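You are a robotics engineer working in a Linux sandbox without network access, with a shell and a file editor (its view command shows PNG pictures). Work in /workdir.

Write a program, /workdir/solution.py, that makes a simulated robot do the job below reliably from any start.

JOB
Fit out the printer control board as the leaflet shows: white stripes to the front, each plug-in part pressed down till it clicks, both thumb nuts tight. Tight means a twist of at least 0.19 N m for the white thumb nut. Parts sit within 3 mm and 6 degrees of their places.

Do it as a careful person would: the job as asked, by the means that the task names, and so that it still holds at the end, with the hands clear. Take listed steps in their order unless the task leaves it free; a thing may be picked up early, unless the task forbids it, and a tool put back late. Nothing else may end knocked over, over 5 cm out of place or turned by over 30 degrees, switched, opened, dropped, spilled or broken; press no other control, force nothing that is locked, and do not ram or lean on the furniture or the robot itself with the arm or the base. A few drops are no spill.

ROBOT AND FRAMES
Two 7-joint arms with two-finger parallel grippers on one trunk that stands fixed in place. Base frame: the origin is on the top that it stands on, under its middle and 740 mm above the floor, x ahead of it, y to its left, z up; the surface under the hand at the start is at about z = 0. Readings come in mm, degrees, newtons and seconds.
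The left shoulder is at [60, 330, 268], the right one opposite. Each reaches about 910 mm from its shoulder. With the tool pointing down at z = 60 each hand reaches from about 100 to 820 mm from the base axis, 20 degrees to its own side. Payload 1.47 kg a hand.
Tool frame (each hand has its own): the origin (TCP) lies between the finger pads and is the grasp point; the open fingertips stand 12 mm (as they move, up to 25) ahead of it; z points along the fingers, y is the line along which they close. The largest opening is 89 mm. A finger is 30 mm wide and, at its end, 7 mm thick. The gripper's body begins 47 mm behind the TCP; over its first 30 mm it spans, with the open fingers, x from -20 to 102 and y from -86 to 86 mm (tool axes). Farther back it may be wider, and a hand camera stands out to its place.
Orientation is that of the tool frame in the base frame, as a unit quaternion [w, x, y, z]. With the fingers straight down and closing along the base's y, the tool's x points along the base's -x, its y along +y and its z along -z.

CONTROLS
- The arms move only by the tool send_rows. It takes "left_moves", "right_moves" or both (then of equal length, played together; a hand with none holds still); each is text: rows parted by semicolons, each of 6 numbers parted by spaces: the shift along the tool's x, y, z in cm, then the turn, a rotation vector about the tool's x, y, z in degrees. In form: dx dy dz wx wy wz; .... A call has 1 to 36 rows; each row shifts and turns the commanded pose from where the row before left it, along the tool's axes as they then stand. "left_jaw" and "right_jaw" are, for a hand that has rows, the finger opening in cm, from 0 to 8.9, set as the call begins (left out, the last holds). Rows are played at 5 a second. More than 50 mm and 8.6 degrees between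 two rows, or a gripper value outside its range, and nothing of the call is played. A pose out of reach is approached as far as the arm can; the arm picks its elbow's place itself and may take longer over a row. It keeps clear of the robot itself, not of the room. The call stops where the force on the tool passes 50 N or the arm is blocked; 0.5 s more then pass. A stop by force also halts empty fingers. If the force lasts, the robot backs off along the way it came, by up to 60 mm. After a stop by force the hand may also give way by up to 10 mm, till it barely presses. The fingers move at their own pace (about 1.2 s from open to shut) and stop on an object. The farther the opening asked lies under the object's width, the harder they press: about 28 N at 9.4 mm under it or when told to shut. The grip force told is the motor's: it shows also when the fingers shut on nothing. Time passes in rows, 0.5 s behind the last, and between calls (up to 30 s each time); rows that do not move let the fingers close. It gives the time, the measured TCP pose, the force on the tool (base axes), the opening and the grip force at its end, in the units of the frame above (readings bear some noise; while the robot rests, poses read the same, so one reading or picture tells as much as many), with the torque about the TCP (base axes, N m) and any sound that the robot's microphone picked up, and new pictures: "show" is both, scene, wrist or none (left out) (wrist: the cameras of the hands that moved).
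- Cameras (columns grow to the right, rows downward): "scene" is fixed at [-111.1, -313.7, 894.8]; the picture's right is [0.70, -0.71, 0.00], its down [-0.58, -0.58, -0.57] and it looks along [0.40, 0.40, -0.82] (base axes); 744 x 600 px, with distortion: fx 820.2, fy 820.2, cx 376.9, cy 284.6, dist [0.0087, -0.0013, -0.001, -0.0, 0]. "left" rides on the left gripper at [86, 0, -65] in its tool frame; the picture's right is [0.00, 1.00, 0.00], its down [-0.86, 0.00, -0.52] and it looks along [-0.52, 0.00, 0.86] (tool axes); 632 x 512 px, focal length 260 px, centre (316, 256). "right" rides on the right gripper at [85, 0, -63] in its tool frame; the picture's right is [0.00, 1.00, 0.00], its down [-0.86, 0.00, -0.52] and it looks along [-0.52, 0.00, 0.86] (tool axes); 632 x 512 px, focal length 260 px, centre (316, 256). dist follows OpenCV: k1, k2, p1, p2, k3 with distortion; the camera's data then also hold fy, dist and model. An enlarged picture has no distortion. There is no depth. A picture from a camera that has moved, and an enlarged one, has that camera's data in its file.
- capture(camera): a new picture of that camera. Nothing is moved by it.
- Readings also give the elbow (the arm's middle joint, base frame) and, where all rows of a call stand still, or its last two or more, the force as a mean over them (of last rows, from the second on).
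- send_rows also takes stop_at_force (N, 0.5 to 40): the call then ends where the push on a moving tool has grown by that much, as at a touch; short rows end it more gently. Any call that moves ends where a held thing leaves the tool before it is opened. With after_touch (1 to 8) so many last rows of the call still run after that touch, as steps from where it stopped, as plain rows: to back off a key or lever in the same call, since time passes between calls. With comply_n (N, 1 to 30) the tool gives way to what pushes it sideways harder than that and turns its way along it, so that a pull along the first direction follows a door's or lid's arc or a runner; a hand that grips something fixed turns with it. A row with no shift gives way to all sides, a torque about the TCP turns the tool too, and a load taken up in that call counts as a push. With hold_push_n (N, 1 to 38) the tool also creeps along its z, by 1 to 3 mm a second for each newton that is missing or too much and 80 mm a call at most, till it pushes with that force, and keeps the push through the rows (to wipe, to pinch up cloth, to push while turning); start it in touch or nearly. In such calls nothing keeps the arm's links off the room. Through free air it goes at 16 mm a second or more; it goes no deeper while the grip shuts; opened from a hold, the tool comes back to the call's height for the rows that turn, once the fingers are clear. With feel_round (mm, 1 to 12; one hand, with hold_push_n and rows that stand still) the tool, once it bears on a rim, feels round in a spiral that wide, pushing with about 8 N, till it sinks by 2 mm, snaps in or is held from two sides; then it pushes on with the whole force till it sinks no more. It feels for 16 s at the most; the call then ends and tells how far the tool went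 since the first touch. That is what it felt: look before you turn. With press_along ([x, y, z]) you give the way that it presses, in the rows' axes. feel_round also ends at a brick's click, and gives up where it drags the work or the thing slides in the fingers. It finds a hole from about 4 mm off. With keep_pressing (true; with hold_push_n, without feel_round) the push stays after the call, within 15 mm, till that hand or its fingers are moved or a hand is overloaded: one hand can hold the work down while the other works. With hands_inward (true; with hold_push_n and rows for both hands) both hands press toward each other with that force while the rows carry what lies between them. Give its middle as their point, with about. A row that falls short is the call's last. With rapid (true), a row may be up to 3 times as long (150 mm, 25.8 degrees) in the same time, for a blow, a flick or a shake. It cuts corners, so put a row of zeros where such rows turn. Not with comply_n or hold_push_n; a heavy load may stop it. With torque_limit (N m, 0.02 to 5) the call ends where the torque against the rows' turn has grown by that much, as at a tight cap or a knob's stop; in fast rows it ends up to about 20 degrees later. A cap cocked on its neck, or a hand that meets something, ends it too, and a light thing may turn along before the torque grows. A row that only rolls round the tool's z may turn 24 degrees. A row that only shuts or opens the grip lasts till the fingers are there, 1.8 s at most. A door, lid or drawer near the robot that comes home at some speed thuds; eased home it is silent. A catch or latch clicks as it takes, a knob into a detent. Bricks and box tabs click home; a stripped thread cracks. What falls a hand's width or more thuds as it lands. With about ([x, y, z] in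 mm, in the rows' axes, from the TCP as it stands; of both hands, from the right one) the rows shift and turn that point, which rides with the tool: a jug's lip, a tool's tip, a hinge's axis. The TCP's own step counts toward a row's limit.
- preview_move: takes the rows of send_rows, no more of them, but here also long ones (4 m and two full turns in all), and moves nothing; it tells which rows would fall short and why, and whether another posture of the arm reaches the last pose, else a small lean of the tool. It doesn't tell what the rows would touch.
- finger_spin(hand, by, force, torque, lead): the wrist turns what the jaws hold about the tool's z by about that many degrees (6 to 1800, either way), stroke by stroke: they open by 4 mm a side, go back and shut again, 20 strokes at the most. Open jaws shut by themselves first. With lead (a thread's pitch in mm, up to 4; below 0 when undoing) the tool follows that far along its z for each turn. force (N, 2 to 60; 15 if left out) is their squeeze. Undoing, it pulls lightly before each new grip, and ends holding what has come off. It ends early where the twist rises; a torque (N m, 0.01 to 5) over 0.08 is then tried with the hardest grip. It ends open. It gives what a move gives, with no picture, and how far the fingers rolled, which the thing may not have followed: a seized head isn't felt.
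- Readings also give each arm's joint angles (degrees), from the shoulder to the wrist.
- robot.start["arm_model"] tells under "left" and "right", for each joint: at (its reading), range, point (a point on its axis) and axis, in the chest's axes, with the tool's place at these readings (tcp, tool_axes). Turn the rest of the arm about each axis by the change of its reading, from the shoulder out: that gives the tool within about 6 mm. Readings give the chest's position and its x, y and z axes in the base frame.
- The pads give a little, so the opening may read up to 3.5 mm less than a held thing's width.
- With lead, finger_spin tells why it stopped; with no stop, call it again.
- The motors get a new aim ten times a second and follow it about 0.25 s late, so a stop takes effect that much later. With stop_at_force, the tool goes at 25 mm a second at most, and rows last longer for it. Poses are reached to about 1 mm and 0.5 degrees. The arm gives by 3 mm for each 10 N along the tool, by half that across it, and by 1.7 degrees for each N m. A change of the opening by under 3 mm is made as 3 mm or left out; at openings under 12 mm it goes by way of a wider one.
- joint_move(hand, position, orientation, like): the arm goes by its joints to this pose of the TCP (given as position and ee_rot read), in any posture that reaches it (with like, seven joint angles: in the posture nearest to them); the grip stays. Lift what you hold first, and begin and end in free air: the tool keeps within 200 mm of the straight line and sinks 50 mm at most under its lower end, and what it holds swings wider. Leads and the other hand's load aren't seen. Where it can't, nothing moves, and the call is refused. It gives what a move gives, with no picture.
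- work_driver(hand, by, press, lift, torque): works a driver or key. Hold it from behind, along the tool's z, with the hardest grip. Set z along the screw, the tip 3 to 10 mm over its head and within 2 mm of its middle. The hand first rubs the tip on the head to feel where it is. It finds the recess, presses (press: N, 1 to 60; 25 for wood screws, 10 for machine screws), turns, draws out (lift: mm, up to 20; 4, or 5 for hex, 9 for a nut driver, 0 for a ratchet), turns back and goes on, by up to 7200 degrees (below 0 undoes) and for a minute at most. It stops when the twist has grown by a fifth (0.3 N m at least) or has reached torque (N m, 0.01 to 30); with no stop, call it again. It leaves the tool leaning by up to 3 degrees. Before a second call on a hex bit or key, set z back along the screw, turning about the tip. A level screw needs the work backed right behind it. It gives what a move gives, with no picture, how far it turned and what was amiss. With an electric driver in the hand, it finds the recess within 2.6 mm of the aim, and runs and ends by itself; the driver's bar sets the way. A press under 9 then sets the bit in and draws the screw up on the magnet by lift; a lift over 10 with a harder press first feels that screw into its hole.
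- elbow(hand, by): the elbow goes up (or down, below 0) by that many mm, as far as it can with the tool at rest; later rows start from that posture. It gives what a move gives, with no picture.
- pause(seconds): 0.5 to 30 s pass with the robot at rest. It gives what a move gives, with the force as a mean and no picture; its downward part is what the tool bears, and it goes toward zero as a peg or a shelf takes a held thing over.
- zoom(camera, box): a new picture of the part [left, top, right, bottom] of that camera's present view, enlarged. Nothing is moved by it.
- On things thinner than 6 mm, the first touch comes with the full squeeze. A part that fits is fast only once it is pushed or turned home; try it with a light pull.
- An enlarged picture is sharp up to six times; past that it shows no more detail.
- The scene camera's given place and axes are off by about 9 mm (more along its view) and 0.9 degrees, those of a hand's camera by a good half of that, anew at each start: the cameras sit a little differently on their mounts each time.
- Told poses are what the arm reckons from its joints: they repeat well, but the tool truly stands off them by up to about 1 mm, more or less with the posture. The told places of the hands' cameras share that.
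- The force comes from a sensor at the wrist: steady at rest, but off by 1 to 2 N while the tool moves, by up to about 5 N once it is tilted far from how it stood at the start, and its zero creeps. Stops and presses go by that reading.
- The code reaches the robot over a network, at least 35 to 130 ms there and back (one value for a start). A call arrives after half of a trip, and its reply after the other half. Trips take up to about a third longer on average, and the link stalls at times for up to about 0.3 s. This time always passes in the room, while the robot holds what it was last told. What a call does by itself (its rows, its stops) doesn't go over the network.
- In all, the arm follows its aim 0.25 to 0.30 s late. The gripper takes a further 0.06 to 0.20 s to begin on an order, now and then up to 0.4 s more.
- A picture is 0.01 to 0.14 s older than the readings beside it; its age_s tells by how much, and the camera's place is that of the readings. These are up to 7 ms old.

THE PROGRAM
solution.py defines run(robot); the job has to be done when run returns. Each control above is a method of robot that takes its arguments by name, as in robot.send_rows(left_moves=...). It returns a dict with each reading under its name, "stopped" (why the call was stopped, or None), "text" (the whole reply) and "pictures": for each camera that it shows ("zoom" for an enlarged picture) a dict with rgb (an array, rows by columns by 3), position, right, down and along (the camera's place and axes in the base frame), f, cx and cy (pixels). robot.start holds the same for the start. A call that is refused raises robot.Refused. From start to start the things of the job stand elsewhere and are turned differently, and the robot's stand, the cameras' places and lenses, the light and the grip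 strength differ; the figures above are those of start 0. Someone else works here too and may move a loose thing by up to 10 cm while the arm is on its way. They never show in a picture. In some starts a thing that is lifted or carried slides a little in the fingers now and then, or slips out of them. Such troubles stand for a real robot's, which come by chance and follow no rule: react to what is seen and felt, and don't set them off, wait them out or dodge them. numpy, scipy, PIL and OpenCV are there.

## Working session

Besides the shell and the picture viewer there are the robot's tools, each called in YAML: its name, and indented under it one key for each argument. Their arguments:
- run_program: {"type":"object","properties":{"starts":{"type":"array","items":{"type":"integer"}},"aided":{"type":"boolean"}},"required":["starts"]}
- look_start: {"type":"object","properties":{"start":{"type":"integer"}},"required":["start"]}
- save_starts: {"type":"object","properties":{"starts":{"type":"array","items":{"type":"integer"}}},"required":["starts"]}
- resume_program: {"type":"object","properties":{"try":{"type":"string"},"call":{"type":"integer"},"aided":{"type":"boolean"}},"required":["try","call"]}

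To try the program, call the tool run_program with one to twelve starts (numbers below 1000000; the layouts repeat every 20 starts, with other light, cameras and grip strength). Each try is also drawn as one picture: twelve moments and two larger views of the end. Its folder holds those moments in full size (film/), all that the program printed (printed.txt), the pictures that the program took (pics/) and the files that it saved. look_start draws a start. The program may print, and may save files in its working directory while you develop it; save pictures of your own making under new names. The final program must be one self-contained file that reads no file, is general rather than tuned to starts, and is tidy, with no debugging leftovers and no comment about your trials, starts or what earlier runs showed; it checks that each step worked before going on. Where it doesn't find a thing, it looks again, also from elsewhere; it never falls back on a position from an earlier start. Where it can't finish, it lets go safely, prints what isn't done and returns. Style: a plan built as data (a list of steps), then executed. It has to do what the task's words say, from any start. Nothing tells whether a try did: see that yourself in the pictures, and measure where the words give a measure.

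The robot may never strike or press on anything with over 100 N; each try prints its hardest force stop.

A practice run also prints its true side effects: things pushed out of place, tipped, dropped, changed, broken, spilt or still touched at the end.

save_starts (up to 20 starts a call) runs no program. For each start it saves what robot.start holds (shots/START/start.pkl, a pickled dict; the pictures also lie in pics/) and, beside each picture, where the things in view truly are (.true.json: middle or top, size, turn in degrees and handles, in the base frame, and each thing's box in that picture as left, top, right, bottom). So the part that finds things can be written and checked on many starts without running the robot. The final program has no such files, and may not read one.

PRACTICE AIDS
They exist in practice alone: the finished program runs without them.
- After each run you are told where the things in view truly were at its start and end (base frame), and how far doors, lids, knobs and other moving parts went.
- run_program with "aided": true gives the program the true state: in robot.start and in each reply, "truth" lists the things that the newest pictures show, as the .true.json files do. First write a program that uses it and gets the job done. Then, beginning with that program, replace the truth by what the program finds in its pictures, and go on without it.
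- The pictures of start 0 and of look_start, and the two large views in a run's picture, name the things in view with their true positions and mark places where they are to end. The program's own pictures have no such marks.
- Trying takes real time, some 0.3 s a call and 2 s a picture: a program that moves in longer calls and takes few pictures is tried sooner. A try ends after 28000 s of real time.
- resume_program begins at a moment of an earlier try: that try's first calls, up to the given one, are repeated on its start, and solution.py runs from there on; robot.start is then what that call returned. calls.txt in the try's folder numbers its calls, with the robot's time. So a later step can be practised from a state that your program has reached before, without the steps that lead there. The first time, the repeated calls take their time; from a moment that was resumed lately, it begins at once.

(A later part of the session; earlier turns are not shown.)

```bash
cd /workdir && cat dev/src/20_vision.py dev/src/30_catalogue.py
```

```text
# ---------------------------------------------------------------- fitting shapes to pictures

def tone(rgb):
    """Log colour with brightness played down, so that steps in it hardly depend on the light."""
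    logs = np.log(np.asarray(rgb, np.float32) + 10)
    return logs - 0.7 * logs.mean(-1, keepdims=True)


def hue(tones):
    return tones - tones.mean(-1, keepdims=True)


TONES = tone(list(PAINTS.values()))
GREYISH = np.array([name in ("pale", "white", "table", "slate") for name in PAINTS])
STRONG_HUE = np.array([name in ("green", "purple", "red", "blue", "navy", "orange") for name in PAINTS])


class View:
    """A picture from a hand's camera, balanced by gains so that the table is grey."""

    def __init__(self, picture, tool, mount, gains=1.0):
        self.picture, self.rgb, self.gains = picture, picture["rgb"], np.float32(gains)
        self.size = np.array(self.rgb.shape[1::-1])
        self.focal, self.centre = picture["f"], np.array([picture["cx"], picture["cy"]]) - 0.5
        self.tool, self.pose = tool, tool @ mount

    @functools.lru_cache(10)
    def blurred(self, sigma):
        return cv2.GaussianBlur(self.rgb.astype(np.float32) * self.gains, (0, 0), sigma)

    def pixels(self, in_camera):
        return in_camera[..., :2] / np.maximum(in_camera[..., 2:], 1e-3) * self.focal + self.centre

    def rays(self, pixels):
        return np.c_[(pixels - self.centre) / self.focal, np.ones(len(pixels))]

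    def project(self, points):
        return self.pixels(carry(inverse(self.pose), points))

    def shows(self, pixels, margin=0):
        return ((pixels >= margin) & (pixels < self.size - margin)).all(-1)

    def on_level(self, pixels, z):
        """Where the rays through these pixels meet the level z."""
        rays = self.rays(np.atleast_2d(pixels)) @ self.pose[:3, :3].T
        return self.pose[:3, 3] + rays * ((z - self.pose[2, 3]) / np.minimum(rays[:, 2], -1e-3))[:, None]


Outline = namedtuple("Outline", "edges shares outward points pixels normals inner outer scale")


def cast_pixels(view, shape, placing, pixels, grow=0.0):
    back = inverse(placing)
    return shape.cast(back[:3, 3], view.rays(pixels) @ back[:3, :3].T, grow)


def outline_of(view, shape, placing, others=(), fine=True):
    """Samples of the visible borders between paints; of pins, few or none. Placings lead from a shape's frame to the camera's."""
    eye = inverse(placing)[:3, 3]
    to_eye = eye - shape.start
    facing = (shape.face * to_eye).sum(1) > 0
    edges = np.flatnonzero(facing != ((shape.other_face * to_eye).sum(1) > 0))
    ends = [view.pixels(carry(placing, p[edges])) for p in (shape.start, shape.end)]
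    density = np.where(shape.paints[shape.owner[edges]] == PAINT["gold"], 0.05 * fine, 0.11 + 0.055 * fine)
    counts = np.clip(np.linalg.norm(ends[1] - ends[0], axis=1) * density + 0.5, 0, 120).astype(int)
    along = unit(np.repeat(ends[1] - ends[0], counts, 0))
    shares = (np.arange(counts.sum()) - np.repeat(np.cumsum(counts) - counts, counts) + 0.5) / np.repeat(counts, counts)
    edges = np.repeat(edges, counts)
    run = (shape.end - shape.start)[edges]
    sharp = shape.start[edges] + shares[:, None] * run
    outward = unit(np.cross(run, sharp - eye))
    outward *= np.sign((outward * (shape.face + shape.other_face)[edges]).sum(1))[:, None]
    in_camera = carry(placing, sharp)
    pixels = view.pixels(in_camera)
    normals = along[:, ::-1] * (1, -1)
    normals *= np.sign((normals * (view.pixels(carry(placing, sharp + outward)) - pixels)).sum(1))[:, None]
    keep = np.flatnonzero(view.shows(pixels, 5) & (in_camera[:, 2] > 20))
    if len(keep):
        sides = np.concatenate([pixels[keep] + normals[keep] * by for by in (-1.5, 1.5)])
        depth, solid = cast_pixels(view, shape, placing, sides)
        paint = np.where(np.isfinite(depth), shape.paints[solid], PAINT["table"])
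        depth, hidden = np.split(depth, 2), np.zeros(len(keep), bool)
        inner, outer = np.split(paint, 2)
        for other, other_placing in others:
            far, met = cast_pixels(view, other, other_placing, pixels[keep], 0.5)
            hidden |= far < in_camera[keep, 2] - 1.5
            outer = np.where(far < depth[1], other.paints[met], outer)
            depth[1] = np.minimum(depth[1], far)
        visible = (inner == shape.paints[shape.owner[edges[keep]]]) & (inner != outer) & ~hidden
        visible &= np.isfinite(depth[0]) & (np.minimum(*depth) > in_camera[keep, 2] - 2.5)
        keep, inner, outer = keep[visible], inner[visible], outer[visible]
    else:
        inner = outer = keep
    points = shape.edge_points(edges[keep], shares[keep], outward[keep])
    return Outline(edges[keep], shares[keep], outward[keep], points, view.pixels(carry(placing, points)),
                   normals[keep], inner, outer, in_camera[keep, 2] / view.focal)


def seek_edges(view, outline, reach):
    """For each sample, the pixel within reach (mm) where its paints meet, and how clear that is (0 to 1)."""
    reach = max(reach / np.median(outline.scale), 2.5)
    stride = max(1.0, reach / 14)
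    steps = np.arange(-int(reach / stride) - 4, int(reach / stride) + 5) * stride
    line = outline.pixels[:, None] + steps[:, None] * outline.normals[:, None]
    sideways = outline.normals[:, None, ::-1] * (1.2, -1.2) * stride
    image = view.blurred(round(stride) * 0.5)
    profile = sum(cv2.remap(image, (line + k * sideways).astype(np.float32), None, cv2.INTER_LINEAR,
                            borderMode=cv2.BORDER_REPLICATE) for k in (-1, 0, 1)) / 3
    tones = tone((profile[:, 1:] + profile[:, :-1]) / 2)
    inside, outside = tones[:, 2:-5], tones[:, 5:-2]
    expected = TONES[outline.inner] - TONES[outline.outer]
    size = np.linalg.norm(expected, axis=1)[:, None] + 1e-6
    score = ((inside - outside) * expected[:, None]).sum(2) / size / np.clip(size, 0.3, 0.8)
    pale = (outline.inner == PAINT["pale"]) | (outline.outer == PAINT["pale"])
    either_way = pale & GREYISH[outline.inner] & GREYISH[outline.outer] | (outline.inner == PAINT["gold"])
    score = np.where(either_way[:, None], np.linalg.norm(inside - outside, axis=2) / 0.3, score)
    own = hue(TONES[outline.inner])
    own = own / np.maximum((own * own).sum(1, keepdims=True), 1e-6)
    within, beyond = ((hue(side) * own[:, None]).sum(2) for side in (inside, outside))
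    beyond -= np.maximum((hue(TONES[outline.outer]) * own).sum(1), 0)[:, None]
    fitting = np.clip(within * 4 - 0.4, 0, 1) * np.clip(1.6 - beyond * 3, 0.1, 1)
    score = np.minimum(score, 1) * np.where(STRONG_HUE[outline.inner, None], fitting, 1)
    peak = np.zeros(score.shape, bool)
    peak[:, 1:-1] = (score[:, 1:-1] >= score[:, :-2]) & (score[:, 1:-1] > score[:, 2:])
    score = np.sqrt(np.clip(score, 0, 1)) * peak
    best = np.argmax(score * (1 - 0.35 * (steps[4:-4] / reach) ** 2), axis=1)
    rows = np.arange(len(best))
    clear = score[rows, best]
    window = profile[rows[:, None], best[:, None] + np.arange(1, 8)]
    span = window[:, 0] - window[:, -1]
    share = ((window - window[:, -1:]) * span[:, None]).sum(2) / np.maximum((span * span).sum(1), 1)[:, None]
    offset = steps[best + 4] + stride * (np.clip(share[:, 1:-1], 0, 1).sum(1) - 2.5)
    return outline.pixels + offset[:, None] * outline.normals, np.where(clear > 0.35, clear, 0)


Sight = namedtuple("Sight", "view shape placing others", defaults=((),))


class Fit(namedtuple("Fit", "values found sought")):
    """The fitted values and, for each sight, how many samples of its outline were sought and found in place."""

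    def support(self, sights=slice(None)):
        return self.found[sights].sum() / max(self.sought[sights].sum(), 15)


def fit_edges(sights, sigmas, reaches):
    """Finds the values for which each sight's placing(values) lays its shape on the edges in its picture.

    The values are held to zero by their sigmas. Each reach is how far (mm) edges are sought in one round.
    """
    sigmas, values = np.asarray(sigmas, float), np.zeros(len(sigmas))
    for reach in reaches:
        matches, owners = [], []
        for index, sight in enumerate(sights):
            outline = outline_of(sight.view, sight.shape, sight.placing(values), sight.others, reach < 1)
            if len(outline.points) > 5:
                matches.append((sight, outline, *seek_edges(sight.view, outline, reach)))
                owners += [index] * len(outline.points)
        if not matches:
            return Fit(values, *np.zeros((2, len(sights))))

        def errors(trial):
            return np.concatenate([((s.view.pixels(carry(s.placing(trial), o.points)) - found) * o.normals).sum(1)
                                   * o.scale for s, o, found, _ in matches])

        clear = np.concatenate([m[3] for m in matches])
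        grain = np.concatenate([m[1].scale for m in matches])
        trust = np.concatenate([np.full(len(m[3]), min(1, 60 / len(m[3]))) for m in matches])
        error = errors(values)
        slopes = np.array([errors(values + step) - error for step in np.eye(len(values)) * 0.01]).T / 0.01
        step = np.zeros(len(values))
        for cutoff in (1.2, 1.0, 0.8, 0.6, 0.5, 0.5):
            limit = np.maximum(cutoff * reach, 1.2 * grain)
            weight = np.clip(1 - ((error + slopes @ step) / limit) ** 2, 0, 1) ** 2
            weight *= clear * trust / (0.06 + 0.3 * grain + 0.1 * reach) ** 2
            normal = slopes.T @ (slopes * weight[:, None]) + np.diag(sigmas ** -2)
            step = -np.linalg.solve(normal, slopes.T @ (weight * error) + values / sigmas ** 2)
        values = values + step
    in_place = (np.abs(error + slopes @ step) < 0.12 + grain) & (clear > 0)
    return Fit(values, np.bincount(owners, in_place, len(sights)), np.bincount(owners, minlength=len(sights)))


# ---------------------------------------------------------------- the kit and the fingers

PCB_TOP, SOCKET_TOP, POST_TOP, STUD_TOP = 12.4, 20.7, 45.7, 62.7
DRIVER_SOCKETS = {name: (28 * (i - 2), 20) for i, name in enumerate(("X", "Y", "Z", "E0", "E1"))}
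FUSE_SOCKETS = {"10 A": (-63, -27), "15 A": (-34, -27)}
TERMINAL_SOCKETS = {"POWER": (-3, -27), "BED": (24, -27)}
RADIO_SOCKET = (60, -27)
STUDS = {"left stud": (-90, 20), "right stud": (90, 20)}
FRONT_FACE = frame(np.c_[X, Z, -Y])


def pin_socket(x, y, width, depth, rows_apart, slot, stripe, stripe_y):
    slots = [box(x + side * rows_apart / 2, y, 1.7, slot, SOCKET_TOP, SOCKET_TOP + 0.02, "shade") for side in (-1, 1)]
    return [box(x, y, width, depth, PCB_TOP, SOCKET_TOP, "black", 0.3), *slots,
            box(x, y + stripe_y, stripe, 2.67, PCB_TOP, PCB_TOP + 0.02, "white")]


def board_shape():
    solids = [box(0, 0, 203.4, 111.5, 0, 10.4, "slate", 1), box(0, 0, 160, 100, 10.4, PCB_TOP, "pcb")]
    for x, y in DRIVER_SOCKETS.values():
        solids += pin_socket(x, y, 17.9, 23.4, 12.7, 19.2, 14.2, -14.3)
    solids += pin_socket(*RADIO_SOCKET, 25.55, 28.4, 20.32, 24.3, 24.2, -18.3)
    for x, y in FUSE_SOCKETS.values():
        solids += [box(x, y, 21.5, 8, PCB_TOP, SOCKET_TOP, "black", 0.3),
                   box(x, y, 15.25, 1.72, SOCKET_TOP, SOCKET_TOP + 0.02, "shade")]
    for (x, y), width in zip(TERMINAL_SOCKETS.values(), (25.5, 15.4)):
        solids.append(box(x, y, width, 12.45, PCB_TOP, SOCKET_TOP + 0.1, "green", 0.3))
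    for x, y in STUDS.values():
        solids += [disc(x, y, 15.9, 10.4, POST_TOP, "slate", 0.5), disc(x, y, 6, POST_TOP, STUD_TOP, "pale", 0.5, sides=12),
                   box(np.sign(x) * 111, 0, 20, 22, 0, 5, "slate", traced=False)]
    solids += [box(x, -6.5, 6.93, 6.93, PCB_TOP, PCB_TOP + 1.7, "black") for x in (-66.5, -41.5, -16.5, 8.5)]
    solids += [disc(x, 44, 5.6, PCB_TOP, PCB_TOP + 6, "pale", traced=False, sides=8) for x in (-42, -14, 14, 42)]
    return Shape(solids)


def headers(rows_apart, pins):
    solids = []
    for x in (-rows_apart / 2, rows_apart / 2):
        solids.append(box(x, 0, 2.56, 2.54 * pins, 6, 8.5, "black", 0.26))
        solids += [box(x, 2.54 * (i - (pins - 1) / 2), 0.87, 0.87, 0, 6, "gold") for i in range(pins)]
    return solids


def driver_shape(paint):
    return Shape(headers(12.7, 8) + [box(0, 0, 15.3, 20.2, 8.5, 10.1, paint, 0.2),
                                     box(0, 2.23, 10.3, 13.3, 10.1, 22.4, paint),
                                     box(0, -8.17, 14.5, 3.3, 10.1, 10.13, "white")])


def radio_shape():
    return Shape(headers(20.32, 10) + [box(0, 0, 22.8, 25.3, 8.5, 10.1, "navy", 0.2),
                                       box(0, 2.5, 15.9, 17.9, 10.1, 14.2, "navy", traced=False),
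                                       box(0, 2.5, 15.7, 17.7, 14.2, 14.3, "pale"),
                                       box(0, -10.7, 22.2, 3.4, 10.1, 10.13, "white")])


def fuse_shape(paint):
    return Shape([box(0, 0, 19, 5.2, 6.4, 18.95, paint, 0.65)] + [box(x, 0, 5, 0.9, 0, 6.4, "pale") for x in (-4.7, 4.7)])


def terminal_shape(width):
    poles = round(width / 5.5)
    solids = [box(0, 0, width, 12.45, 8.2, 23.1, "green", 0.6), wedge(0, 0, width - 1.7, width - 6.2, 7.7, 0, 8.2, "green", 0.6)]
    for x in 5.08 * (np.arange(poles) - (poles - 1) / 2):
        solids += [disc(x, 0, 3.6, 23.1, 23.3, "pale", traced=False, sides=8), box(x, -6.23, 3.4, 0.02, 11.8, 17, "black")]
    return Shape(solids)


def bridge_shape():
    fans = [prism(rounded(39.8, 39.8, 2.7) + (x, 0), 4.8, 14.8, "black", 0.3) for x in (-24, 24)]
    holes = [disc(x, 0, 7.35, 4.8, 4.82, "table", sides=12) for x in (-90, 90)]
    return Shape([prism(rounded(202, 44, 9.7), 0, 4.8, "orange", 0.3)] + fans + holes)


def nut_shape():
    lobe = [(11.6, -3.2), (13.8, -0.57), (13.8, 0.57), (11.6, 3.2)]
    solids = [disc(0, 0, 17.8, 0, 4.8, "pale", sides=12), disc(0, 0, 10.45, 14.55, 14.8, "brass", sides=16),
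              disc(0, 0, 6.7, 14.8, 14.82, "black", traced=False, sides=12),
              disc(0, 0, 6.7, -0.02, 0, "black", traced=False, sides=12)]
    for z0, z1, paint in ((4.8, 14.5, "pale"), (14.5, 14.55, "white")):
        solids.append(disc(0, 0, 24, z0, z1, paint, traced=False, sides=12))
        solids += [moved(turn(Z, angle), prism(lobe, z0, z1, paint)) for angle in range(15, 360, 30)]
    return Shape(solids)


def holder_shape():
    return Shape([box(0, 0, 148, 40, 0, 10.45, "pale"), box(0, 0, 148, 40, 10.45, 10.5, "white")])


@dataclass(eq=False)
class Kind:
    """A kind of thing. Heights are on its own z.

    colours: those by which it is spotted.
    period: the turn after which it is the same. twins: turns after which it only looks much the same.
    head: the places (x, z) for the fingertips of the hand that fits it, best first.
    waist: the height up to which the hand that picks it up may cover it, so that its head stays free.
    depth: how far it goes into or onto its seat.
    """
    name: str
    shape: Shape
    colours: str
    period: int = 360
    head: tuple = ()
    waist: float = 0.0
    depth: float = 0.0
    twins: tuple = ()


BOARD = Kind("board", board_shape(), "red")
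GREEN_DRIVER = Kind("green driver", driver_shape("green"), "green", 360, ((0, 13),), 10.5, 6, (180,))
PURPLE_DRIVER = Kind("purple driver", driver_shape("purple"), "purple", 360, ((0, 13),), 10.5, 6, (180,))
RED_FUSE = Kind("red fuse", fuse_shape("red"), "red", 180, ((0, 13),), 10.5, 6.4)
BLUE_FUSE = Kind("blue fuse", fuse_shape("blue"), "blue", 180, ((0, 13),), 10.5, 6.4)
WIDE_BLOCK = Kind("wide terminal block", terminal_shape(22), "green", 360, ((0, 15.5),), 13, 8.2, (180,))
NARROW_BLOCK = Kind("narrow terminal block", terminal_shape(11.9), "green", 360, ((3.5, 15.5),), 13, 8.2, (90, 180, 270))
RADIO = Kind("radio module", radio_shape(), "blue white", 360, ((0, 7.2), (0, 11)), 8.5, 6, (180,))
BRIDGE = Kind("fan bridge", bridge_shape(), "orange", 180, ((0, 6.5), (0, 9.5), (-22, 6.5), (22, 6.5)), 0, STUD_TOP - POST_TOP)
NUT = Kind("thumb nut", nut_shape(), "white", 30, ((0, 6.5), (0, 9)), 4)
HOLDER = Kind("plug holder", holder_shape(), "white", 180)
KINDS = (GREEN_DRIVER, PURPLE_DRIVER, RED_FUSE, BLUE_FUSE, WIDE_BLOCK, NARROW_BLOCK, RADIO, BRIDGE, NUT, HOLDER)

FINGER_HALF_WIDTH, WIDEST = 15.5, 88.0


def tip_reach(opening):
    """How far the fingertips stand ahead of the TCP."""
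    return np.sqrt(55 ** 2 - (min(opening, WIDEST) / 2 - 9) ** 2) - 29.6


def both_fingers(opening):
    """Each finger's frame in the tool's: its origin at the tip, on the pad, and y outward."""
    return [turn(Z, side) @ shift(0, opening / 2, tip_reach(opening)) for side in (0, 180)]


@functools.lru_cache(64)
def fingers_shape(opening):
    layers = (prism(rounded(30, 40, 3) + (0, 21.3), 0, 2, "black"), prism(rounded(32, 42, 5) + (0, 20.8), 2, 6.9, "black", 0.3),
              box(0, 37.5, 16, 50, 6.9, 13.85, "black", 0.3), box(0, 60, 30, 56, 1, 28, "black", traced=False))
    return Shape(moved(finger @ inverse(FRONT_FACE), layer) for finger in both_fingers(opening) for layer in layers)


def finger_balls(opening):
    """Small balls (x, y, z, radius) that trace the skin of both fingers."""
    skin = [*itertools.product(np.linspace(-14.5, 14.5, 7), (1, 6), (-1, -5, -10, -17, -26)),
            *itertools.product((-7, 0, 7), (10, 13), (-13, -19, -27))]
    points = np.concatenate([carry(finger, skin) for finger in both_fingers(opening)])
    return np.c_[points, np.ones(len(points))]


def hand_balls(opening):
    """Balls that cover the hand behind its fingers."""
    half, tip = opening / 2, tip_reach(opening)
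    sides = [(0, half + 10, tip - 42, 17), (0, half + 29, tip - 62, 16), (0, half / 2 + 35, -68, 20),
             (0, 28, -65, 28), (0, 22, -100, 36)]
    middle = [(0, 0, -65, 28), (0, 0, -135, 48), (0, 0, -175, 45), (-46, 0, -97, 26), (92, 0, -75, 26),
              (66, 0, -103, 20), (0, 0, -215, 50), (0, 0, -260, 55)]
    return np.r_[sides, np.multiply(sides, (1, -1, 1, 1)), middle]
```

```bash
cd /workdir && cat dev/src/40_room.py dev/src/45_recognise.py
```

```text
# ---------------------------------------------------------------- what is on the table

@dataclass(eq=False)
class Thing:
    kind: Kind
    pose: np.ndarray
    quality: float = 1.0
    weight: float = 0.0
    fixed: bool = False
    shots: tuple = ()

    @property
    def middle(self):
        return carry(self.pose, self.kind.shape.middle)

    def distance(self, points):
        return self.kind.shape.distance(carry(inverse(self.pose), points))

    def overlaps(self, other):
        return other.distance(self.middle[None])[0] < 1 or np.linalg.norm(self.middle - other.middle) < 8

    def merit(self):
        return self.weight * (0.3 + self.quality)


def grown(mask, by):
    return cv2.dilate(mask.astype(np.uint8), cv2.getStructuringElement(cv2.MORPH_ELLIPSE, (2 * by + 1,) * 2)) > 0


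def silhouette(view, solids, pose):
    mask = np.zeros(view.rgb.shape[:2], np.uint8)
    for solid in solids:
        in_camera = carry(inverse(view.pose) @ pose, solid.corners)
        if in_camera[:, 2].min() > 10:
            cv2.fillConvexPoly(mask, cv2.convexHull(view.pixels(in_camera).round().astype(np.int32)), 1)
    return mask > 0


def ball_silhouettes(view, balls):
    mask = np.zeros(view.rgb.shape[:2], np.uint8)
    around = unit(np.array([p for p in itertools.product((-1, 0, 1), repeat=3) if any(p)]))
    for ball in balls:
        in_camera = carry(inverse(view.pose), ball[:3] + around * ball[3] * 1.08)
        in_camera = in_camera[in_camera[:, 2] > 10]
        if len(in_camera) > 2:
            cv2.fillConvexPoly(mask, cv2.convexHull(view.pixels(in_camera).round().astype(np.int32)), 1)
    return mask > 0


def smooth_regions(view, hidden):
    """The wide regions of a picture that hold no edge, widest first."""
    logs = np.log(view.blurred(1.2) + 10)
    slope = np.hypot(*(cv2.Sobel(logs, cv2.CV_32F, *order) / 8 for order in ((1, 0), (0, 1)))).max(2)
    regions, count = ndimage.label(~grown(slope > 0.022, 1) & ~hidden)
    areas = np.bincount(regions.ravel(), minlength=count + 1)[1:]
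    return [regions == index + 1 for index in np.argsort(-areas) if areas[index] > 300]


class Room:
    """The things that are known, and a grid of cells for all else.

    A cell is blocked if the table was never seen through it and it rests on blocked cells.
    Where the table was last seen straight ahead, a wall may stand.
    """

    CELL, CORNER, COUNTS = 6.0, np.array((-30, -660, 3)), (125, 220, 48)

    def __init__(self):
        self.things, self.last_seen = [], {}
        self.unseen = np.ones(self.COUNTS, bool)
        self.blocked = self.skin = None

    def centres(self, cells):
        return np.argwhere(cells) * self.CELL + self.CORNER

    def open_up(self, is_free):
        for index, layer in enumerate(self.unseen):
            layer[layer] = ~is_free(self.centres(layer[None]) + X * index * self.CELL)
        self.skin = None

    def far_edge(self):
        return self.CORNER[0] + self.CELL * np.flatnonzero((~self.unseen[..., 0]).sum(1) > 2).max()

    def carve(self, view, clear_pixels):
        def is_free(points):
            pixels = view.project(points).round().astype(int)
            shown = view.shows(pixels)
            shown[shown] = clear_pixels[pixels[shown, 1], pixels[shown, 0]]
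            return shown
        self.open_up(is_free)

    def cells_of(self, points):
        return tuple(np.clip(((points - self.CORNER) / self.CELL).round().astype(int), 0, np.subtract(self.COUNTS, 1)).T)

    def silhouettes(self, view, without=()):
        masks = [silhouette(view, thing.kind.shape.solids, thing.pose) for thing in self.things if thing not in without]
        return np.any(masks + [np.zeros(view.rgb.shape[:2], bool)], axis=0)

    def bare_table(self, view, hidden):
        """The pixels that show the table: smooth regions over ground known to be free and, from afar, the widest."""
        mask, covered = np.zeros(hidden.shape, bool), self.silhouettes(view)
        for region in smooth_regions(view, hidden):
            ground = view.on_level(np.argwhere(region)[::25, ::-1], 0)
            on_grid = (np.abs((ground - self.CORNER)[:, :2] / self.CELL / self.COUNTS[:2] - 0.5) < 0.5).all(1)
            widest = not mask.any() and view.pose[2, 3] > 350 and region.mean() > 0.1 and on_grid.mean() > 0.6
            if covered[region].mean() < 0.6 and (widest or (on_grid & ~self.unseen[self.cells_of(ground)]).mean() > 0.6):
                mask |= region
        return mask

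    def distance_to_unknown(self, points):
        if self.skin is None:
            self.blocked = self.unseen.copy()
            for layer in range(1, self.COUNTS[2]):
                self.blocked[..., layer] &= grown(self.blocked[..., layer - 1], 1)
            self.skin = cKDTree(self.centres(self.blocked & ~ndimage.binary_erosion(self.blocked)))
        distance = np.minimum(self.skin.query(points, distance_upper_bound=110)[0], 110)
        inside = self.blocked[self.cells_of(points)] & (points[:, 2] < self.COUNTS[2] * self.CELL)
        return np.where(inside, -distance, distance - self.CELL / 3)

    def distance_to_things(self, points, without=()):
        distance = np.full(len(points), 110.0)
        for thing in self.things:
            near = np.linalg.norm(points - thing.middle, axis=1) < thing.kind.shape.radius + 80
            if thing not in without and near.any():
                distance[near] = np.minimum(distance[near], thing.distance(points[near]))
        return distance

    def clearance(self, balls, without=(), floor=0.0):
        """How far each ball (x, y, z, radius) is from everything on the table, and from the level of the floor."""
        points = balls[..., :3].reshape(-1, 3)
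        distance = np.minimum.reduce([points[:, 2] - floor, self.far_edge() - points[:, 0],
                                      self.distance_to_unknown(points), self.distance_to_things(points, without)])
        return distance.reshape(balls.shape[:-1]) - balls[..., 3]


# ---------------------------------------------------------------- recognising things

LOG_PAINTS = np.log(np.array(list(PAINTS.values()), np.float32) + 10)
SHINY = np.array([name in ("pale", "white", "gold", "brass") for name in PAINTS])
Spot = namedtuple("Spot", "paint point length")
Shot = namedtuple("Shot", "view others")


def paint_costs(rgb):
    """How badly each paint explains each colour, allowing for shade and glare."""
    logs = np.log(rgb + 10)

    def costs(paint_logs, shade_slack):
        own, seen = hue(paint_logs), hue(logs)
        size, along = (own * own).sum(1), seen @ own.T
        strength = np.clip(along / np.maximum(size, 1e-6), 0.45, 1.4)
        off_hue = (seen * seen).sum(-1, keepdims=True) - 2 * strength * along + strength ** 2 * size
        brighter = logs.mean(-1, keepdims=True) - paint_logs.mean(1)
        off_light = np.maximum((brighter - 0.3) / 0.2 * ~SHINY, (-brighter - 0.45) / shade_slack).clip(0)
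        return off_hue / (0.12 + 0.2 * np.sqrt(size)) ** 2 + off_light ** 2

    plain = costs(LOG_PAINTS, np.where(GREYISH, 0.3, 0.8))
    in_glare = np.where(STRONG_HUE, costs(np.log(np.exp(LOG_PAINTS) + 70), 0.2) + 0.2, np.inf)
    in_glare[..., PAINT["gold"]] = plain[..., PAINT["white"]] + 0.5
    return np.minimum(plain, in_glare)


def table_light(view, table):
    """For each pixel, the colour of the table round it, as a multiple of its usual grey."""
    light, table = view.blurred(0.6) / PAINTS["table"], table[..., None] * np.ones(3)
    sums = [cv2.blur(np.float32(layer), (51, 51)) + 0.002 for layer in (light * table, table)]
    return sums[0] / sums[1]


def paint_masks(view, light):
    """The pixels in each of the paints by which things are spotted."""
    logs = np.log(view.blurred(0.6) / light + 10)
    names = ("green", "purple", "red", "blue", "orange")
    likeness = hue(logs) @ unit(hue(LOG_PAINTS[[PAINT[name] for name in names]])).T
    strong = likeness.max(2) > np.maximum(0.17, 0.85 * np.linalg.norm(hue(logs), axis=2))
    masks = {name: strong & (likeness.argmax(2) == index) for index, name in enumerate(names)}
    masks["red"] &= ~grown(ndimage.binary_erosion(masks["orange"]), 4)
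    masks["white"] = ~strong & (logs.mean(2) > LOG_PAINTS[PAINT["table"], 0] + 0.2)
    return masks


def spots_in(view, masks, ground):
    """The patches of these masks that border on the ground, with their places and lengths."""
    spots = []
    for name, mask in masks.items():
        patches, _ = ndimage.label(grown(mask, 1))
        for index, window in enumerate(ndimage.find_objects(patches), 1):
            pixels = np.argwhere((patches[window] == index) & mask[window])[:, ::-1] + (window[1].start, window[0].start)
            if len(pixels) < 5:
                continue
            around = tuple(slice(max(span.start - 12, 0), span.stop + 12) for span in window)
            centre, sides, _ = cv2.minAreaRect(np.float32(view.on_level(pixels, 10)[:, :2]))
            if ground[around].mean() > 0.1:
                spots.append(Spot(name, np.r_[centre, 10], max(sides)))
    return spots


def kinds_like(spot):
    def least_length(kind):
        return 0.35 * kind.shape.radius if kind.shape.radius > 30 else 4
    return [kind for kind in KINDS if spot.paint in kind.colours and least_length(kind) < spot.length < 3.6 * kind.shape.radius]


@functools.cache
def rest_poses(kind):
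    """The ways in which the kind can lie on a level, with its middle over the origin."""
    shape, downs = kind.shape, [-Z]
    facets = ConvexHull(shape.corners).equations if kind.head else []
    bases = []
    for facet in facets:
        corners = shape.corners[shape.corners @ facet[:3] + facet[3] > -0.1]
        base = cv2.convexHull(np.float32(carry(aligning(facet[:3], Z), corners - shape.middle)[:, :2]))
        if cv2.pointPolygonTest(base, (0, 0), True) > -1 and np.ptp(shape.corners @ facet[:3]) < 50:
            bases.append((cv2.contourArea(base), facet[:3]))
    for area, down in sorted(bases, key=lambda base: -base[0]):
        twins = [carry(turn(Z, angle), down) for angle in range(0, 360, kind.period)]
        if area > 25 and all(angle_between(twin, known) > 20 for twin in twins for known in downs):
            downs.append(down)
    poses = [aligning(down, -Z) @ shift(-shape.middle) for down in downs]
    return [shift(0, 0, -carry(pose, shape.corners)[:, 2].min()) @ pose for pose in poses]


def rest_ups(kind):
    """The directions in the kind's own frame that can point up while it rests."""
    return [carry(turn(Z, angle), rest[2, :3]) for rest in rest_poses(kind) for angle in range(0, 360, kind.period)]


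def pixel_grid(view, point, half_width, step):
    """A square of pixels round a point, step mm apart."""
    scale = view.focal / carry(inverse(view.pose), point)[2]
    steps = np.arange(-int(half_width / step), int(half_width / step) + 1) * step * scale
    return (np.stack(np.meshgrid(steps, steps), -1) + view.project(point)).astype(np.float32), step * scale


def paint_gains(view, grid, stride, point, others, paints):
    """How much better than the known background each paint explains each pixel; nothing where others hide the point.

    A paint earns a part of that where another of the thing's paints would fit, or where nothing known does.
    """
    rgb = cv2.remap(view.blurred(max(round(stride * 0.5), 1) / 2), grid, None, cv2.INTER_LINEAR, borderMode=cv2.BORDER_REPLICATE)
    costs, pixels = paint_costs(rgb).reshape(-1, len(PAINTS)), grid.reshape(-1, 2)
    background, shown = np.minimum(costs[:, PAINT["table"]], 3), view.shows(pixels)
    for shape, placing in others:
        depth, solid = cast_pixels(view, shape, placing, pixels)
        known = costs[np.arange(len(costs)), shape.paints[solid]]
        background = np.where(np.isfinite(depth), np.minimum(background, known), background)
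        shown &= depth > carry(inverse(view.pose), point)[2] - 4
    costs = np.minimum(costs, np.minimum(costs[:, np.unique(paints)].min(1, keepdims=True) + 1.3, 2.4))
    return ((background[:, None] - costs) * shown[:, None]).reshape(*grid.shape[:2], -1).astype(np.float32)


def painted(view, thing, grid):
    depth, solid = cast_pixels(view, thing.kind.shape, inverse(view.pose) @ thing.pose, grid.reshape(-1, 2))
    return np.where(np.isfinite(depth), thing.kind.shape.paints[solid], -1).reshape(grid.shape[:2])


def guesses(view, others, kind, point, level):
    """The likeliest poses of the kind near a point, by sliding its rest poses over the picture."""
    step, slack = kind.shape.radius / 11, 8
    grid, stride = pixel_grid(view, point, step * (12.5 + slack), step / 3)
    gains = ndimage.uniform_filter(paint_gains(view, grid, stride, point, others, kind.shape.paints), (3, 3, 1))
    grid, gains, found = grid[1::3, 1::3], gains[1::3, 1::3], []
    for rest in rest_poses(kind):
        height, upright = level + carry(rest, kind.shape.middle)[2], abs(rest[2, 2]) > 0.99
        yaws = range(0, kind.period if upright else 360, 15 if kind.shape.radius < 30 else 6)
        tried = []
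        for yaw in yaws:
            def lying_at(pixel):
                return Thing(kind, shift(*view.on_level(pixel, height)[0, :2], level) @ turn(Z, yaw) @ rest)
            paints = painted(view, lying_at(view.project(point)), grid[slack:-slack, slack:-slack])
            scores = sum(cv2.matchTemplate(gains[..., paint], np.float32(paints == paint), cv2.TM_CCORR)
                         for paint in np.unique(kind.shape.paints))
            row, column = np.unravel_index(scores.argmax(), scores.shape)
            tried.append((scores.max() * step ** 2, lying_at(grid[row + 12, column + 12])))
        found += [guess for before, guess, after in zip(tried[-1:] + tried, tried, tried[1:] + tried[:1])
                  if guess[0] >= max(before[0], after[0])]
    return found


def colour_match(view, others, thing):
    """The weight of colour that the thing explains in a picture, and its share of what lies there."""
    shape = thing.kind.shape
    step = shape.radius / 32
    grid, stride = pixel_grid(view, thing.middle, shape.radius * 1.1, step)
    gains, paints = paint_gains(view, grid, stride, thing.middle, others, shape.paints), painted(view, thing, grid)
    weight = max((np.take_along_axis(gains, paints[..., None], 2)[..., 0] * (paints >= 0)).sum(), 0)
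    at_best = np.maximum(gains[..., np.unique(shape.paints)].max(2), 0)[grown(paints >= 0, 2)].sum()
    return weight * step ** 2, weight / max(at_best, 1)


def refine(shots, thing, sigmas, reaches):
    """The thing moved onto its edges in these shots. The first counts as exact; the others may be a little off."""
    middle = thing.middle

    def pose_for(values):
        return about(middle, twist(values[:6])) @ thing.pose

    def sight(index, view, others):
        back = inverse(view.pose)
        return Sight(view, thing.kind.shape, others=others, placing=lambda values: back @ shift(
            values[3 * index + 3:][:3] * (index > 0)) @ pose_for(values))

    sights = [sight(index, *shot) for index, shot in enumerate(shots)]
    fit = fit_edges(sights, np.r_[sigmas, [0.4] * 3 * (len(shots) - 1)], reaches)
    found = Thing(thing.kind, pose_for(fit.values), shots=tuple(shots))
    found.weight, share = np.mean([colour_match(*shot, found) for shot in shots], axis=0)
    found.quality = fit.support() * np.sqrt(share)
    return found


def settled(thing):
    """The thing slid along the line of sight till it lies on the table, if it is about there or under it."""
    kind, sight = thing.kind, thing.middle - thing.shots[0].view.pose[:3, 3]
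    lowest = carry(thing.pose, kind.shape.corners)[:, 2].min()
    if lowest < 3:
        thing.quality /= max(1, -lowest / 3)
        up = max(rest_ups(kind) @ thing.pose[:3, :3].T, key=lambda up: up[2])
        if np.radians(angle_between(up, Z)) * kind.shape.radius < 1.8:
            thing.pose = about(thing.middle, aligning(up, Z)) @ thing.pose
        thing.pose = shift(-sight / sight[2] * carry(thing.pose, kind.shape.corners)[:, 2].min()) @ thing.pose
    return thing


def recognise(shots, kinds, point, levels=(0,)):
    """The thing of one of these kinds that explains the shots best near a point, or None."""
    ranked = [sorted(guesses(*shots[0], kind, point, level), key=lambda guess: -guess[0])[:4]
              for kind in kinds for level in levels]
    best, found = max((group[0][0] for group in ranked), default=0), []
    for group in ranked:
        for score, guess in group:
            if score > max(0.6 * group[0][0], 0.35 * best, 1):
                size = guess.kind.shape.radius
                sigmas, reaches = (5, 5, 2.5, 150 / size, 150 / size, 12), (size / 14 + 1.5, 2, 1.2, 0.7, 0.5)
                found.append(settled(refine(shots, guess, sigmas, reaches)))
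    best = max(found, key=Thing.merit, default=None)
    twins = [Thing(best.kind, best.pose @ turn(Z, angle)) for angle in best.kind.twins] if best else []
    found += [settled(refine(shots, twin, (1, 1, 1, 5, 5, 5), (1.2, 0.7, 0.5))) for twin in twins]
    return max(found, key=Thing.merit, default=None)
```

```bash
cd /workdir && cat dev/src/50_arms.py
```

```text
# ---------------------------------------------------------------- arms

MAST = np.array([(0, 0, 20, 48), (0, 0, 65, 42), (42, 0, 112, 33), (0, 0, 112, 33), (-40, 0, 112, 33), (-75, 0, 112, 42)]
                + [(10 - z / 10, 0, z, 25) for z in range(150, 1000, 30)], float)


def placed_balls(poses, balls):
    centres = np.einsum("nij,mj->nmi", poses[:, :3, :3], balls[:, :3]) + poses[:, None, :3, 3]
    return np.concatenate([centres, np.broadcast_to(balls[:, 3:], (len(poses), len(balls), 1))], axis=2)


def gap_between(balls, others):
    """For each set of balls, its least distance from the others."""
    gaps = [np.linalg.norm(ball[..., None, :3] - others[..., :3], axis=-1) - ball[..., 3:] - others[..., 3]
            for ball in np.moveaxis(balls, -2, 0)]
    return functools.reduce(np.minimum, gaps).min(-1)


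class Arm:
    """One arm: its geometry, its newest readings and what it holds."""

    def __init__(self, name, start):
        self.name = name
        model, chest = start["arm_model"][name], square_frame(start["chest axes"], start["chest position"])
        self.zero, self.limits = np.array(model["at"]), np.array(model["range"])
        self.points, self.axes = carry(chest, model["point"]), unit(model["axis"]) @ chest[:3, :3].T
        self.tool = chest @ square_frame(model["tool_axes"], model["tcp"])
        self.column = np.array([(*self.points[0, :2], z, 56 if z else 66) for z in np.linspace(0, self.points[0, 2], 7)])
        self.read(start)
        self.aim = self.pose
        picture = start["pictures"][name]
        camera = square_frame([picture[axis] for axis in ("right", "down", "along")], picture["position"])
        self.mount, self.gains = inverse(self.pose) @ camera, np.ones(3)
        self.wide = View(picture, self.pose, self.mount)
        self.load = None

    def read(self, reply):
        w, *xyz = reply[self.name + "_ee_rot"]
        self.pose = frame(Rotation.from_quat([*xyz, w]).as_matrix(), reply[self.name + "_position"])
        self.joints = np.array(reply[self.name + "_joint angles"])
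        self.force = np.array(reply[self.name + "_wrist_force"])
        self.opening = max(reply[self.name + "_width"], 0.0)

    def gaze(self):
        """The point of the table that the camera looks at."""
        camera = self.pose @ self.mount
        return camera[:3, 3] - camera[:3, 2] * camera[2, 3] / camera[2, 2]

    def frames(self, postures):
        """For each posture, the tool's pose, and a point on each joint's axis with its direction."""
        angles, moves = np.radians(postures - self.zero), np.tile(np.eye(4), (len(postures), 1, 1))
        points, axes = [], []
        for point, axis, angle in zip(self.points, self.axes, angles.T[..., None, None]):
            points.append(moves[:, :3, :3] @ point + moves[:, :3, 3])
            axes.append(moves[:, :3, :3] @ axis)
            spin = np.zeros((4, 4))
            spin[:3, :3], spin[:3, 3] = np.cross(np.eye(3), axis), np.cross(point, axis)
            moves = moves @ (np.eye(4) + np.sin(angle) * spin + (1 - np.cos(angle)) * (spin @ spin))
        return moves @ self.tool, np.stack(points, 1), np.stack(axes, 1)

    def solve(self, targets, postures, rounds, easing_rounds=0):
        """Postures that reach the targets, and how freely the tool can move there (0: not reached)."""
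        for count in range(rounds):
            tools, points, axes = self.frames(postures)
            turns = Rotation.from_matrix(targets[:, :3, :3] @ tools[:, :3, :3].transpose(0, 2, 1)).as_rotvec()
            error = np.c_[(targets - tools)[:, :3, 3] / 300, turns][..., None]
            effect = np.concatenate([np.cross(axes, tools[:, None, :3, 3] - points) / 300, axes], 2)
            square = effect.transpose(0, 2, 1) @ effect
            ease = -np.radians(postures)[..., None] * np.c_[[0, 0, 0.12, 0, 0.04, 0, 0.04]] * (count < easing_rounds)
            step = ease + effect @ np.linalg.solve(square + 1e-3 * np.eye(6), error - effect.transpose(0, 2, 1) @ ease)
            step = step[..., 0] / np.maximum(1, 2 * np.abs(step).max(1))
            postures = np.clip(postures + np.degrees(step), self.limits[:, 0] + 5, self.limits[:, 1] - 5)
        freedom = np.sqrt(np.abs(np.linalg.eigvalsh(square)[:, 0]))
        return postures, freedom * (np.linalg.norm(error[..., 0], axis=1) < 3e-3)

    def balls(self, postures, opening=None):
        """For each posture, balls that cover the upper arm, the forearm, the hand, and the fingers with their load."""
        opening = self.opening if opening is None else opening
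        tools, points, axes = self.frames(postures)
        shoulder, elbow, wrist = points[:, 1], points[:, 3], points[:, 4]
        back = axes[:, 4] * np.sign((axes[:, 4] * (elbow - wrist)).sum(1))[:, None]
        upper = [shoulder + (elbow - shoulder) * share - axes[:, 1] * aside
                 for share, aside in ((0, 0), (0, 85), (0.3, 70), (0.55, 10), (1, 0))]
        fore = [wrist - axes[:, 5] * 45] + [wrist + back * length for length in (0, 70, 140, 210, 280)]
        links = [np.pad(np.stack(centres, 1), ((0, 0), (0, 0), (0, 1)), constant_values=62) for centres in (upper, fore)]
        ends = [(0, side * (opening / 2 + 4), tip_reach(opening) - 14, 20) for side in (-1, 1)]
        if self.load:
            shape = self.load.kind.shape
            count = int(shape.radius // 20) + 1
            along = shape.middle + np.outer(np.arange(1 - count, count) * 17, X)
            ends += [(*centre, min(shape.radius, 26)) for centre in carry(self.load.pose, along)]
        return *links, placed_balls(tools, hand_balls(opening)), placed_balls(tools, np.array(ends))

    def body(self, posture=None):
        posture = self.joints if posture is None else posture
        return np.concatenate([self.column] + [balls[0] for balls in self.balls(posture[None])])


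Approach = namedtuple("Approach", "cost arm posture poses choice")


class Rig:
    """Plans and makes the moves of both arms, and takes their pictures."""

    def __init__(self, robot):
        self.robot, self.room = robot, Room()
        self.arms = [Arm(name, robot.start) for name in HANDS]
        self.random = np.random.default_rng(0)
        self.clicks = 0

    def other(self, arm):
        return self.arms[arm is self.arms[0]]

    def call(self, control, **arguments):
        reply = getattr(self.robot, control)(**arguments)
        for arm in self.arms:
            arm.read(reply)
        self.clicks += len(re.findall(r"heard:.*(?:snap|click)", reply["text"]))
        for arm in self.arms:
            if arm.load and arm.opening < 2.5:
                kind, arm.load, arm.aim = arm.load.kind, None, arm.pose
                self.room.last_seen[kind] = arm.pose[:3, 3] * (1, 1, 0)
                raise Trouble(f"the {kind.name} slipped out of the fingers")
        return reply

    # Planning

    def clearance(self, arm, postures, opening=None, other_body=None, close_work=False):
        """For each posture, the arm's distance from all else. Close work leaves the hand's end to finer checks."""
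        upper, fore, hand, ends = arm.balls(postures, opening)
        other_body = self.other(arm).body() if other_body is None else other_body
        tool = hand if close_work else np.concatenate([hand, ends], 1)
        moving = np.concatenate([fore, tool], 1)
        hand_gap = self.room.clearance(tool).min(1) + (12 if close_work else 0)
        return np.minimum.reduce([
            hand_gap, self.room.clearance(fore).min(1), gap_between(moving, np.r_[MAST, other_body]),
            gap_between(upper[:, 3:], np.r_[MAST, other_body]), gap_between(tool, arm.column),
            gap_between(tool, upper), gap_between(hand[:, :-2], fore[:, 3:]) + 15])

    def approaches(self, arm, strokes, penalties=0.0, opening=None, other_body=None, seeds=14):
        """For each stroke (a list of poses) that the arm can follow, its best posture at the first; best first."""
        strokes = np.array(strokes)
        targets = np.repeat(strokes, seeds, axis=0)
        first = self.random.uniform((-160, -60, -70, 60, -150, -40, -170), (160, 40, 70, 170, 150, 110, 170), (len(targets), 7))
        first[::seeds] = arm.joints
        first[1::2, :6] = arm.joints[:6] / 2 + arm.zero[:6] / 2
        first, freedom = arm.solve(targets[:, 0], first, 36, 24)
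        rows = np.flatnonzero(freedom > 0.04)
        if not len(rows):
            return []
        first = postures = first[rows]
        choices, worst = rows // seeds, np.zeros(len(rows))
        for index in range(strokes.shape[1]):
            postures, freedom = arm.solve(targets[rows, index], postures, 5)
            gap = self.clearance(arm, postures, opening, other_body, close_work=index > 0)
            slack = np.minimum(postures - arm.limits[:, 0], arm.limits[:, 1] - postures).min(1)
            elbow = arm.frames(postures)[1][:, 3, 2]
            strain = (np.maximum(25 - slack, 0) / 8 + np.maximum(0.2 - freedom, 0) * 20 + np.maximum(480 - elbow, 0) / 60
                      + np.maximum(35 - gap, 0) / 10 + np.maximum(np.abs(postures[:, 2]) - 60, 0) / 20
                      + np.maximum(np.abs(postures[:, 4]) - 120, 0) / 20 + np.maximum(15 - postures[:, 5], 0) / 15)
            worst = np.maximum(worst, np.where((freedom > 0.04) & (gap > 10) & (slack > 8), strain, np.inf))
        way = np.linalg.norm((first - arm.joints) / (120, 120, 120, 120, 90, 90, 220), axis=1) * (2 if arm.load else 1)
        costs = worst + way + np.broadcast_to(penalties, len(strokes))[choices]
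        best = {}
        for row in np.argsort(costs):
            if np.isfinite(costs[row]):
                best.setdefault(choices[row], Approach(costs[row], arm, first[row], strokes[choices[row]], choices[row]))
        return list(best.values())

    def route(self, arm, goal, straight):
        """Postures to pass on the way to the goal: the shortest free way through a web of random ones."""
        ends = np.array([arm.joints, goal])
        margin = min(20, self.clearance(arm, ends).min() - 2)

        def passable(a, b):
            return self.clearance(arm, np.linspace(a, b, int(np.abs(a - b).max() / 2.5) + 2)).min() > margin

        if straight and passable(*ends):
            return [goal]
        lifts = np.array([shift(0, 0, height) @ pose for height in (60, 140, 240) for pose in arm.frames(ends)[0]])
        raised = arm.solve(lifts, np.tile(ends, (3, 1)), 15)[0]
        for spread in (15, 35, 60):
            shares = self.random.random((150, 1))
            nodes = np.r_[raised, shares * raised[4] + (1 - shares) * raised[5] + self.random.normal(0, spread, (150, 7))]
            nodes = np.clip(nodes, arm.limits[:, 0] + 10, arm.limits[:, 1] - 10)
            nodes = np.r_[ends, nodes[self.clearance(arm, nodes) > margin][:70]]
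            lengths, checked = np.linalg.norm(nodes[:, None] - nodes, axis=2) + 20, set()
            lengths[0, 1] = np.inf
            for _ in range(250):
                before, path = dijkstra(lengths, indices=0, return_predecessors=True)[1], [1]
                while path[0] > 0:
                    path.insert(0, before[path[0]])
                if path[0] < 0:
                    break
                unchecked = [leg for leg in zip(path, path[1:]) if leg not in checked]
                if not unchecked:
                    return list(nodes[path[1:]])
                a, b = unchecked[0]
                checked.add((a, b))
                if not passable(nodes[a], nodes[b]):
                    lengths[a, b] = lengths[b, a] = np.inf
        raise Trouble(f"the {arm.name} arm finds no free way")

    # Moving

    def swing(self, arm, posture, pose):
        """One move by the joints. False if the robot refuses it."""
        *xyz, w = Rotation.from_matrix(pose[:3, :3]).as_quat().tolist()
        try:
            reply = self.call("joint_move", hand=arm.name, position=pose[:3, 3].tolist(), orientation=[w, *xyz],
                              like=posture.tolist())
        except self.robot.Refused:
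            return False
        arm.aim = pose
        if reply["stopped"] or apart(arm.pose, pose)[0] > 8:
            arm.aim = arm.pose
            raise Trouble(f"the {arm.name} arm was held up: {reply['stopped']}")
        if np.abs(arm.joints - posture).max() > 10: log("POSTURE", arm.joints, posture)
        return True

    def travel(self, approach):
        arm = approach.arm
        for straight in (True, False, False):
            path = [arm.joints]
            for posture in self.route(arm, approach.posture, straight):
                path += list(np.linspace(path[-1], posture, int(np.abs(posture - path[-1]).max() // 70) + 2)[1:])
            poses = [*arm.frames(np.array(path))[0][1:-1], approach.poses[0]]
            if all(self.swing(arm, posture, pose) for posture, pose in zip(path[1:], poses)):
                return
        raise Trouble(f"the {arm.name} arm's moves were refused")

    def go_to_any(self, arm, poses, penalties=0.0):
        """Takes the tool to the handiest of these poses; False if it can reach none."""
        for approach in self.approaches(arm, [[pose] for pose in poses], penalties)[:2]:
            try:
                self.travel(approach)
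                return True
            except Trouble:
                continue
        return False

    def step_aside(self, arm, body=np.empty((0, 4))):
        """Parks the arm high up on its own side, away from a place that the other's body is about to take."""
        if len(body) and gap_between(arm.body()[len(arm.column) + 3:], body) > 110:
            return
        side = np.sign(arm.points[0, 1])
        places = [(330, 450), (180, 540), (420, 330), (250, 130)]
        strokes = [[shift(x, side * y, 400) @ turn(Z, yaw) @ DOWN] for x, y in places for yaw in range(0, 360, 60)]
        ranked = self.approaches(arm, strokes, np.repeat(np.arange(len(places)), 6) / 2)
        if len(body):
            ranked.sort(key=lambda a: a.cost - min(gap_between(arm.body(a.posture)[len(arm.column) + 3:], body), 110) / 20)
        if ranked and apart(arm.pose, ranked[0].poses[0])[0] > 20:
            self.travel(ranked[0])

    def make_way(self, approach):
        self.step_aside(self.other(approach.arm), approach.arm.body(approach.posture))

    def play(self, arm, poses, opening=None, **options):
        """Plays one row for each pose."""
        rows = [difference(a, b) / (10, 10, 10, 1, 1, 1) for a, b in zip([arm.aim, *poses], poses)]
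        options[arm.name + "_moves"] = "; ".join(" ".join(f"{value:.4f}" for value in row) for row in rows)
        if opening is not None:
            options[arm.name + "_jaw"] = round(float(np.clip(opening, 0, WIDEST)) / 10, 2)
        reply = self.call("send_rows", **options)
        astray = apart(poses[-1], arm.pose)[0] > 1.8 + 0.5 * np.linalg.norm(arm.force)
        arm.aim = arm.pose if reply["stopped"] or astray or "hold_push_n" in options else poses[-1]
        if reply["stopped"] and not {"stop_at_force", "feel_round"} & options.keys():
            raise Trouble(f"the {arm.name} arm was held up: {reply['stopped']}")
        return reply

    def glide(self, arm, *waypoints, pace=25, **options):
        """Moves the tool straight through the waypoints, by at most pace mm in each row."""
        poses = [arm.aim]
        for waypoint in waypoints:
            length, angle = apart(poses[-1], waypoint)
            poses += between(poses[-1], waypoint, int(max(length / pace, angle / 6)) + 1)
        for first in range(1, len(poses), 36):
            reply = self.play(arm, poses[first:first + 36], **options)
            if reply["stopped"]:
                break
        return reply

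    def back_off(self, arm):
        """Draws the tool back if the hand is close to anything, with its fingers eased if they hold nothing."""
        if self.clearance(arm, arm.joints[None])[0] < 15:
            arm.aim = arm.pose
            if not arm.load:
                self.set_jaws(arm, arm.opening + 4)
            self.glide(arm, arm.pose @ shift(0, 0, -50), pace=8)

    def set_jaws(self, arm, opening):
        self.play(arm, [arm.aim], opening)
        return arm.opening

    # Looking

    def look(self, arm):
        return View(self.robot.capture(camera=arm.name)["pictures"][arm.name], arm.pose, arm.mount, arm.gains)

    def zoom(self, arm, points, light=1.0):
        """An enlarged picture of these points, or None if the camera does not have their middle in view."""
        in_camera = carry(inverse(arm.pose @ arm.mount), points)
        pixels, size = arm.wide.pixels(in_camera), arm.wide.size
        if in_camera[:, 2].min() < 20 or not arm.wide.shows(pixels.mean(0), 8):
            return None
        span = size * np.clip((np.ptp(pixels, axis=0) / size).max(), 1 / 6, 1)
        corner = np.clip((pixels.min(0) + pixels.max(0) - span) / 2, 0, size - span)
        picture = self.robot.zoom(camera=arm.name, box=np.r_[corner, corner + span].round().astype(int).tolist())
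        return View(picture["pictures"]["zoom"], arm.pose, arm.mount, arm.gains / light)


def viewpoints(arm, target, distance, slant=10, bearings=range(0, 360, 45)):
    """Tool poses from which the camera looks at the target, at a slant from above toward each bearing."""
    poses = []
    for bearing in bearings:
        along = carry(turn(Z, bearing) @ turn(Y, -slant), -Z)
        right = carry(turn(Z, bearing), Y)
        camera = frame(np.c_[right, np.cross(along, right), along], target - along * distance)
        poses.append(camera @ inverse(arm.mount))
    return poses
```

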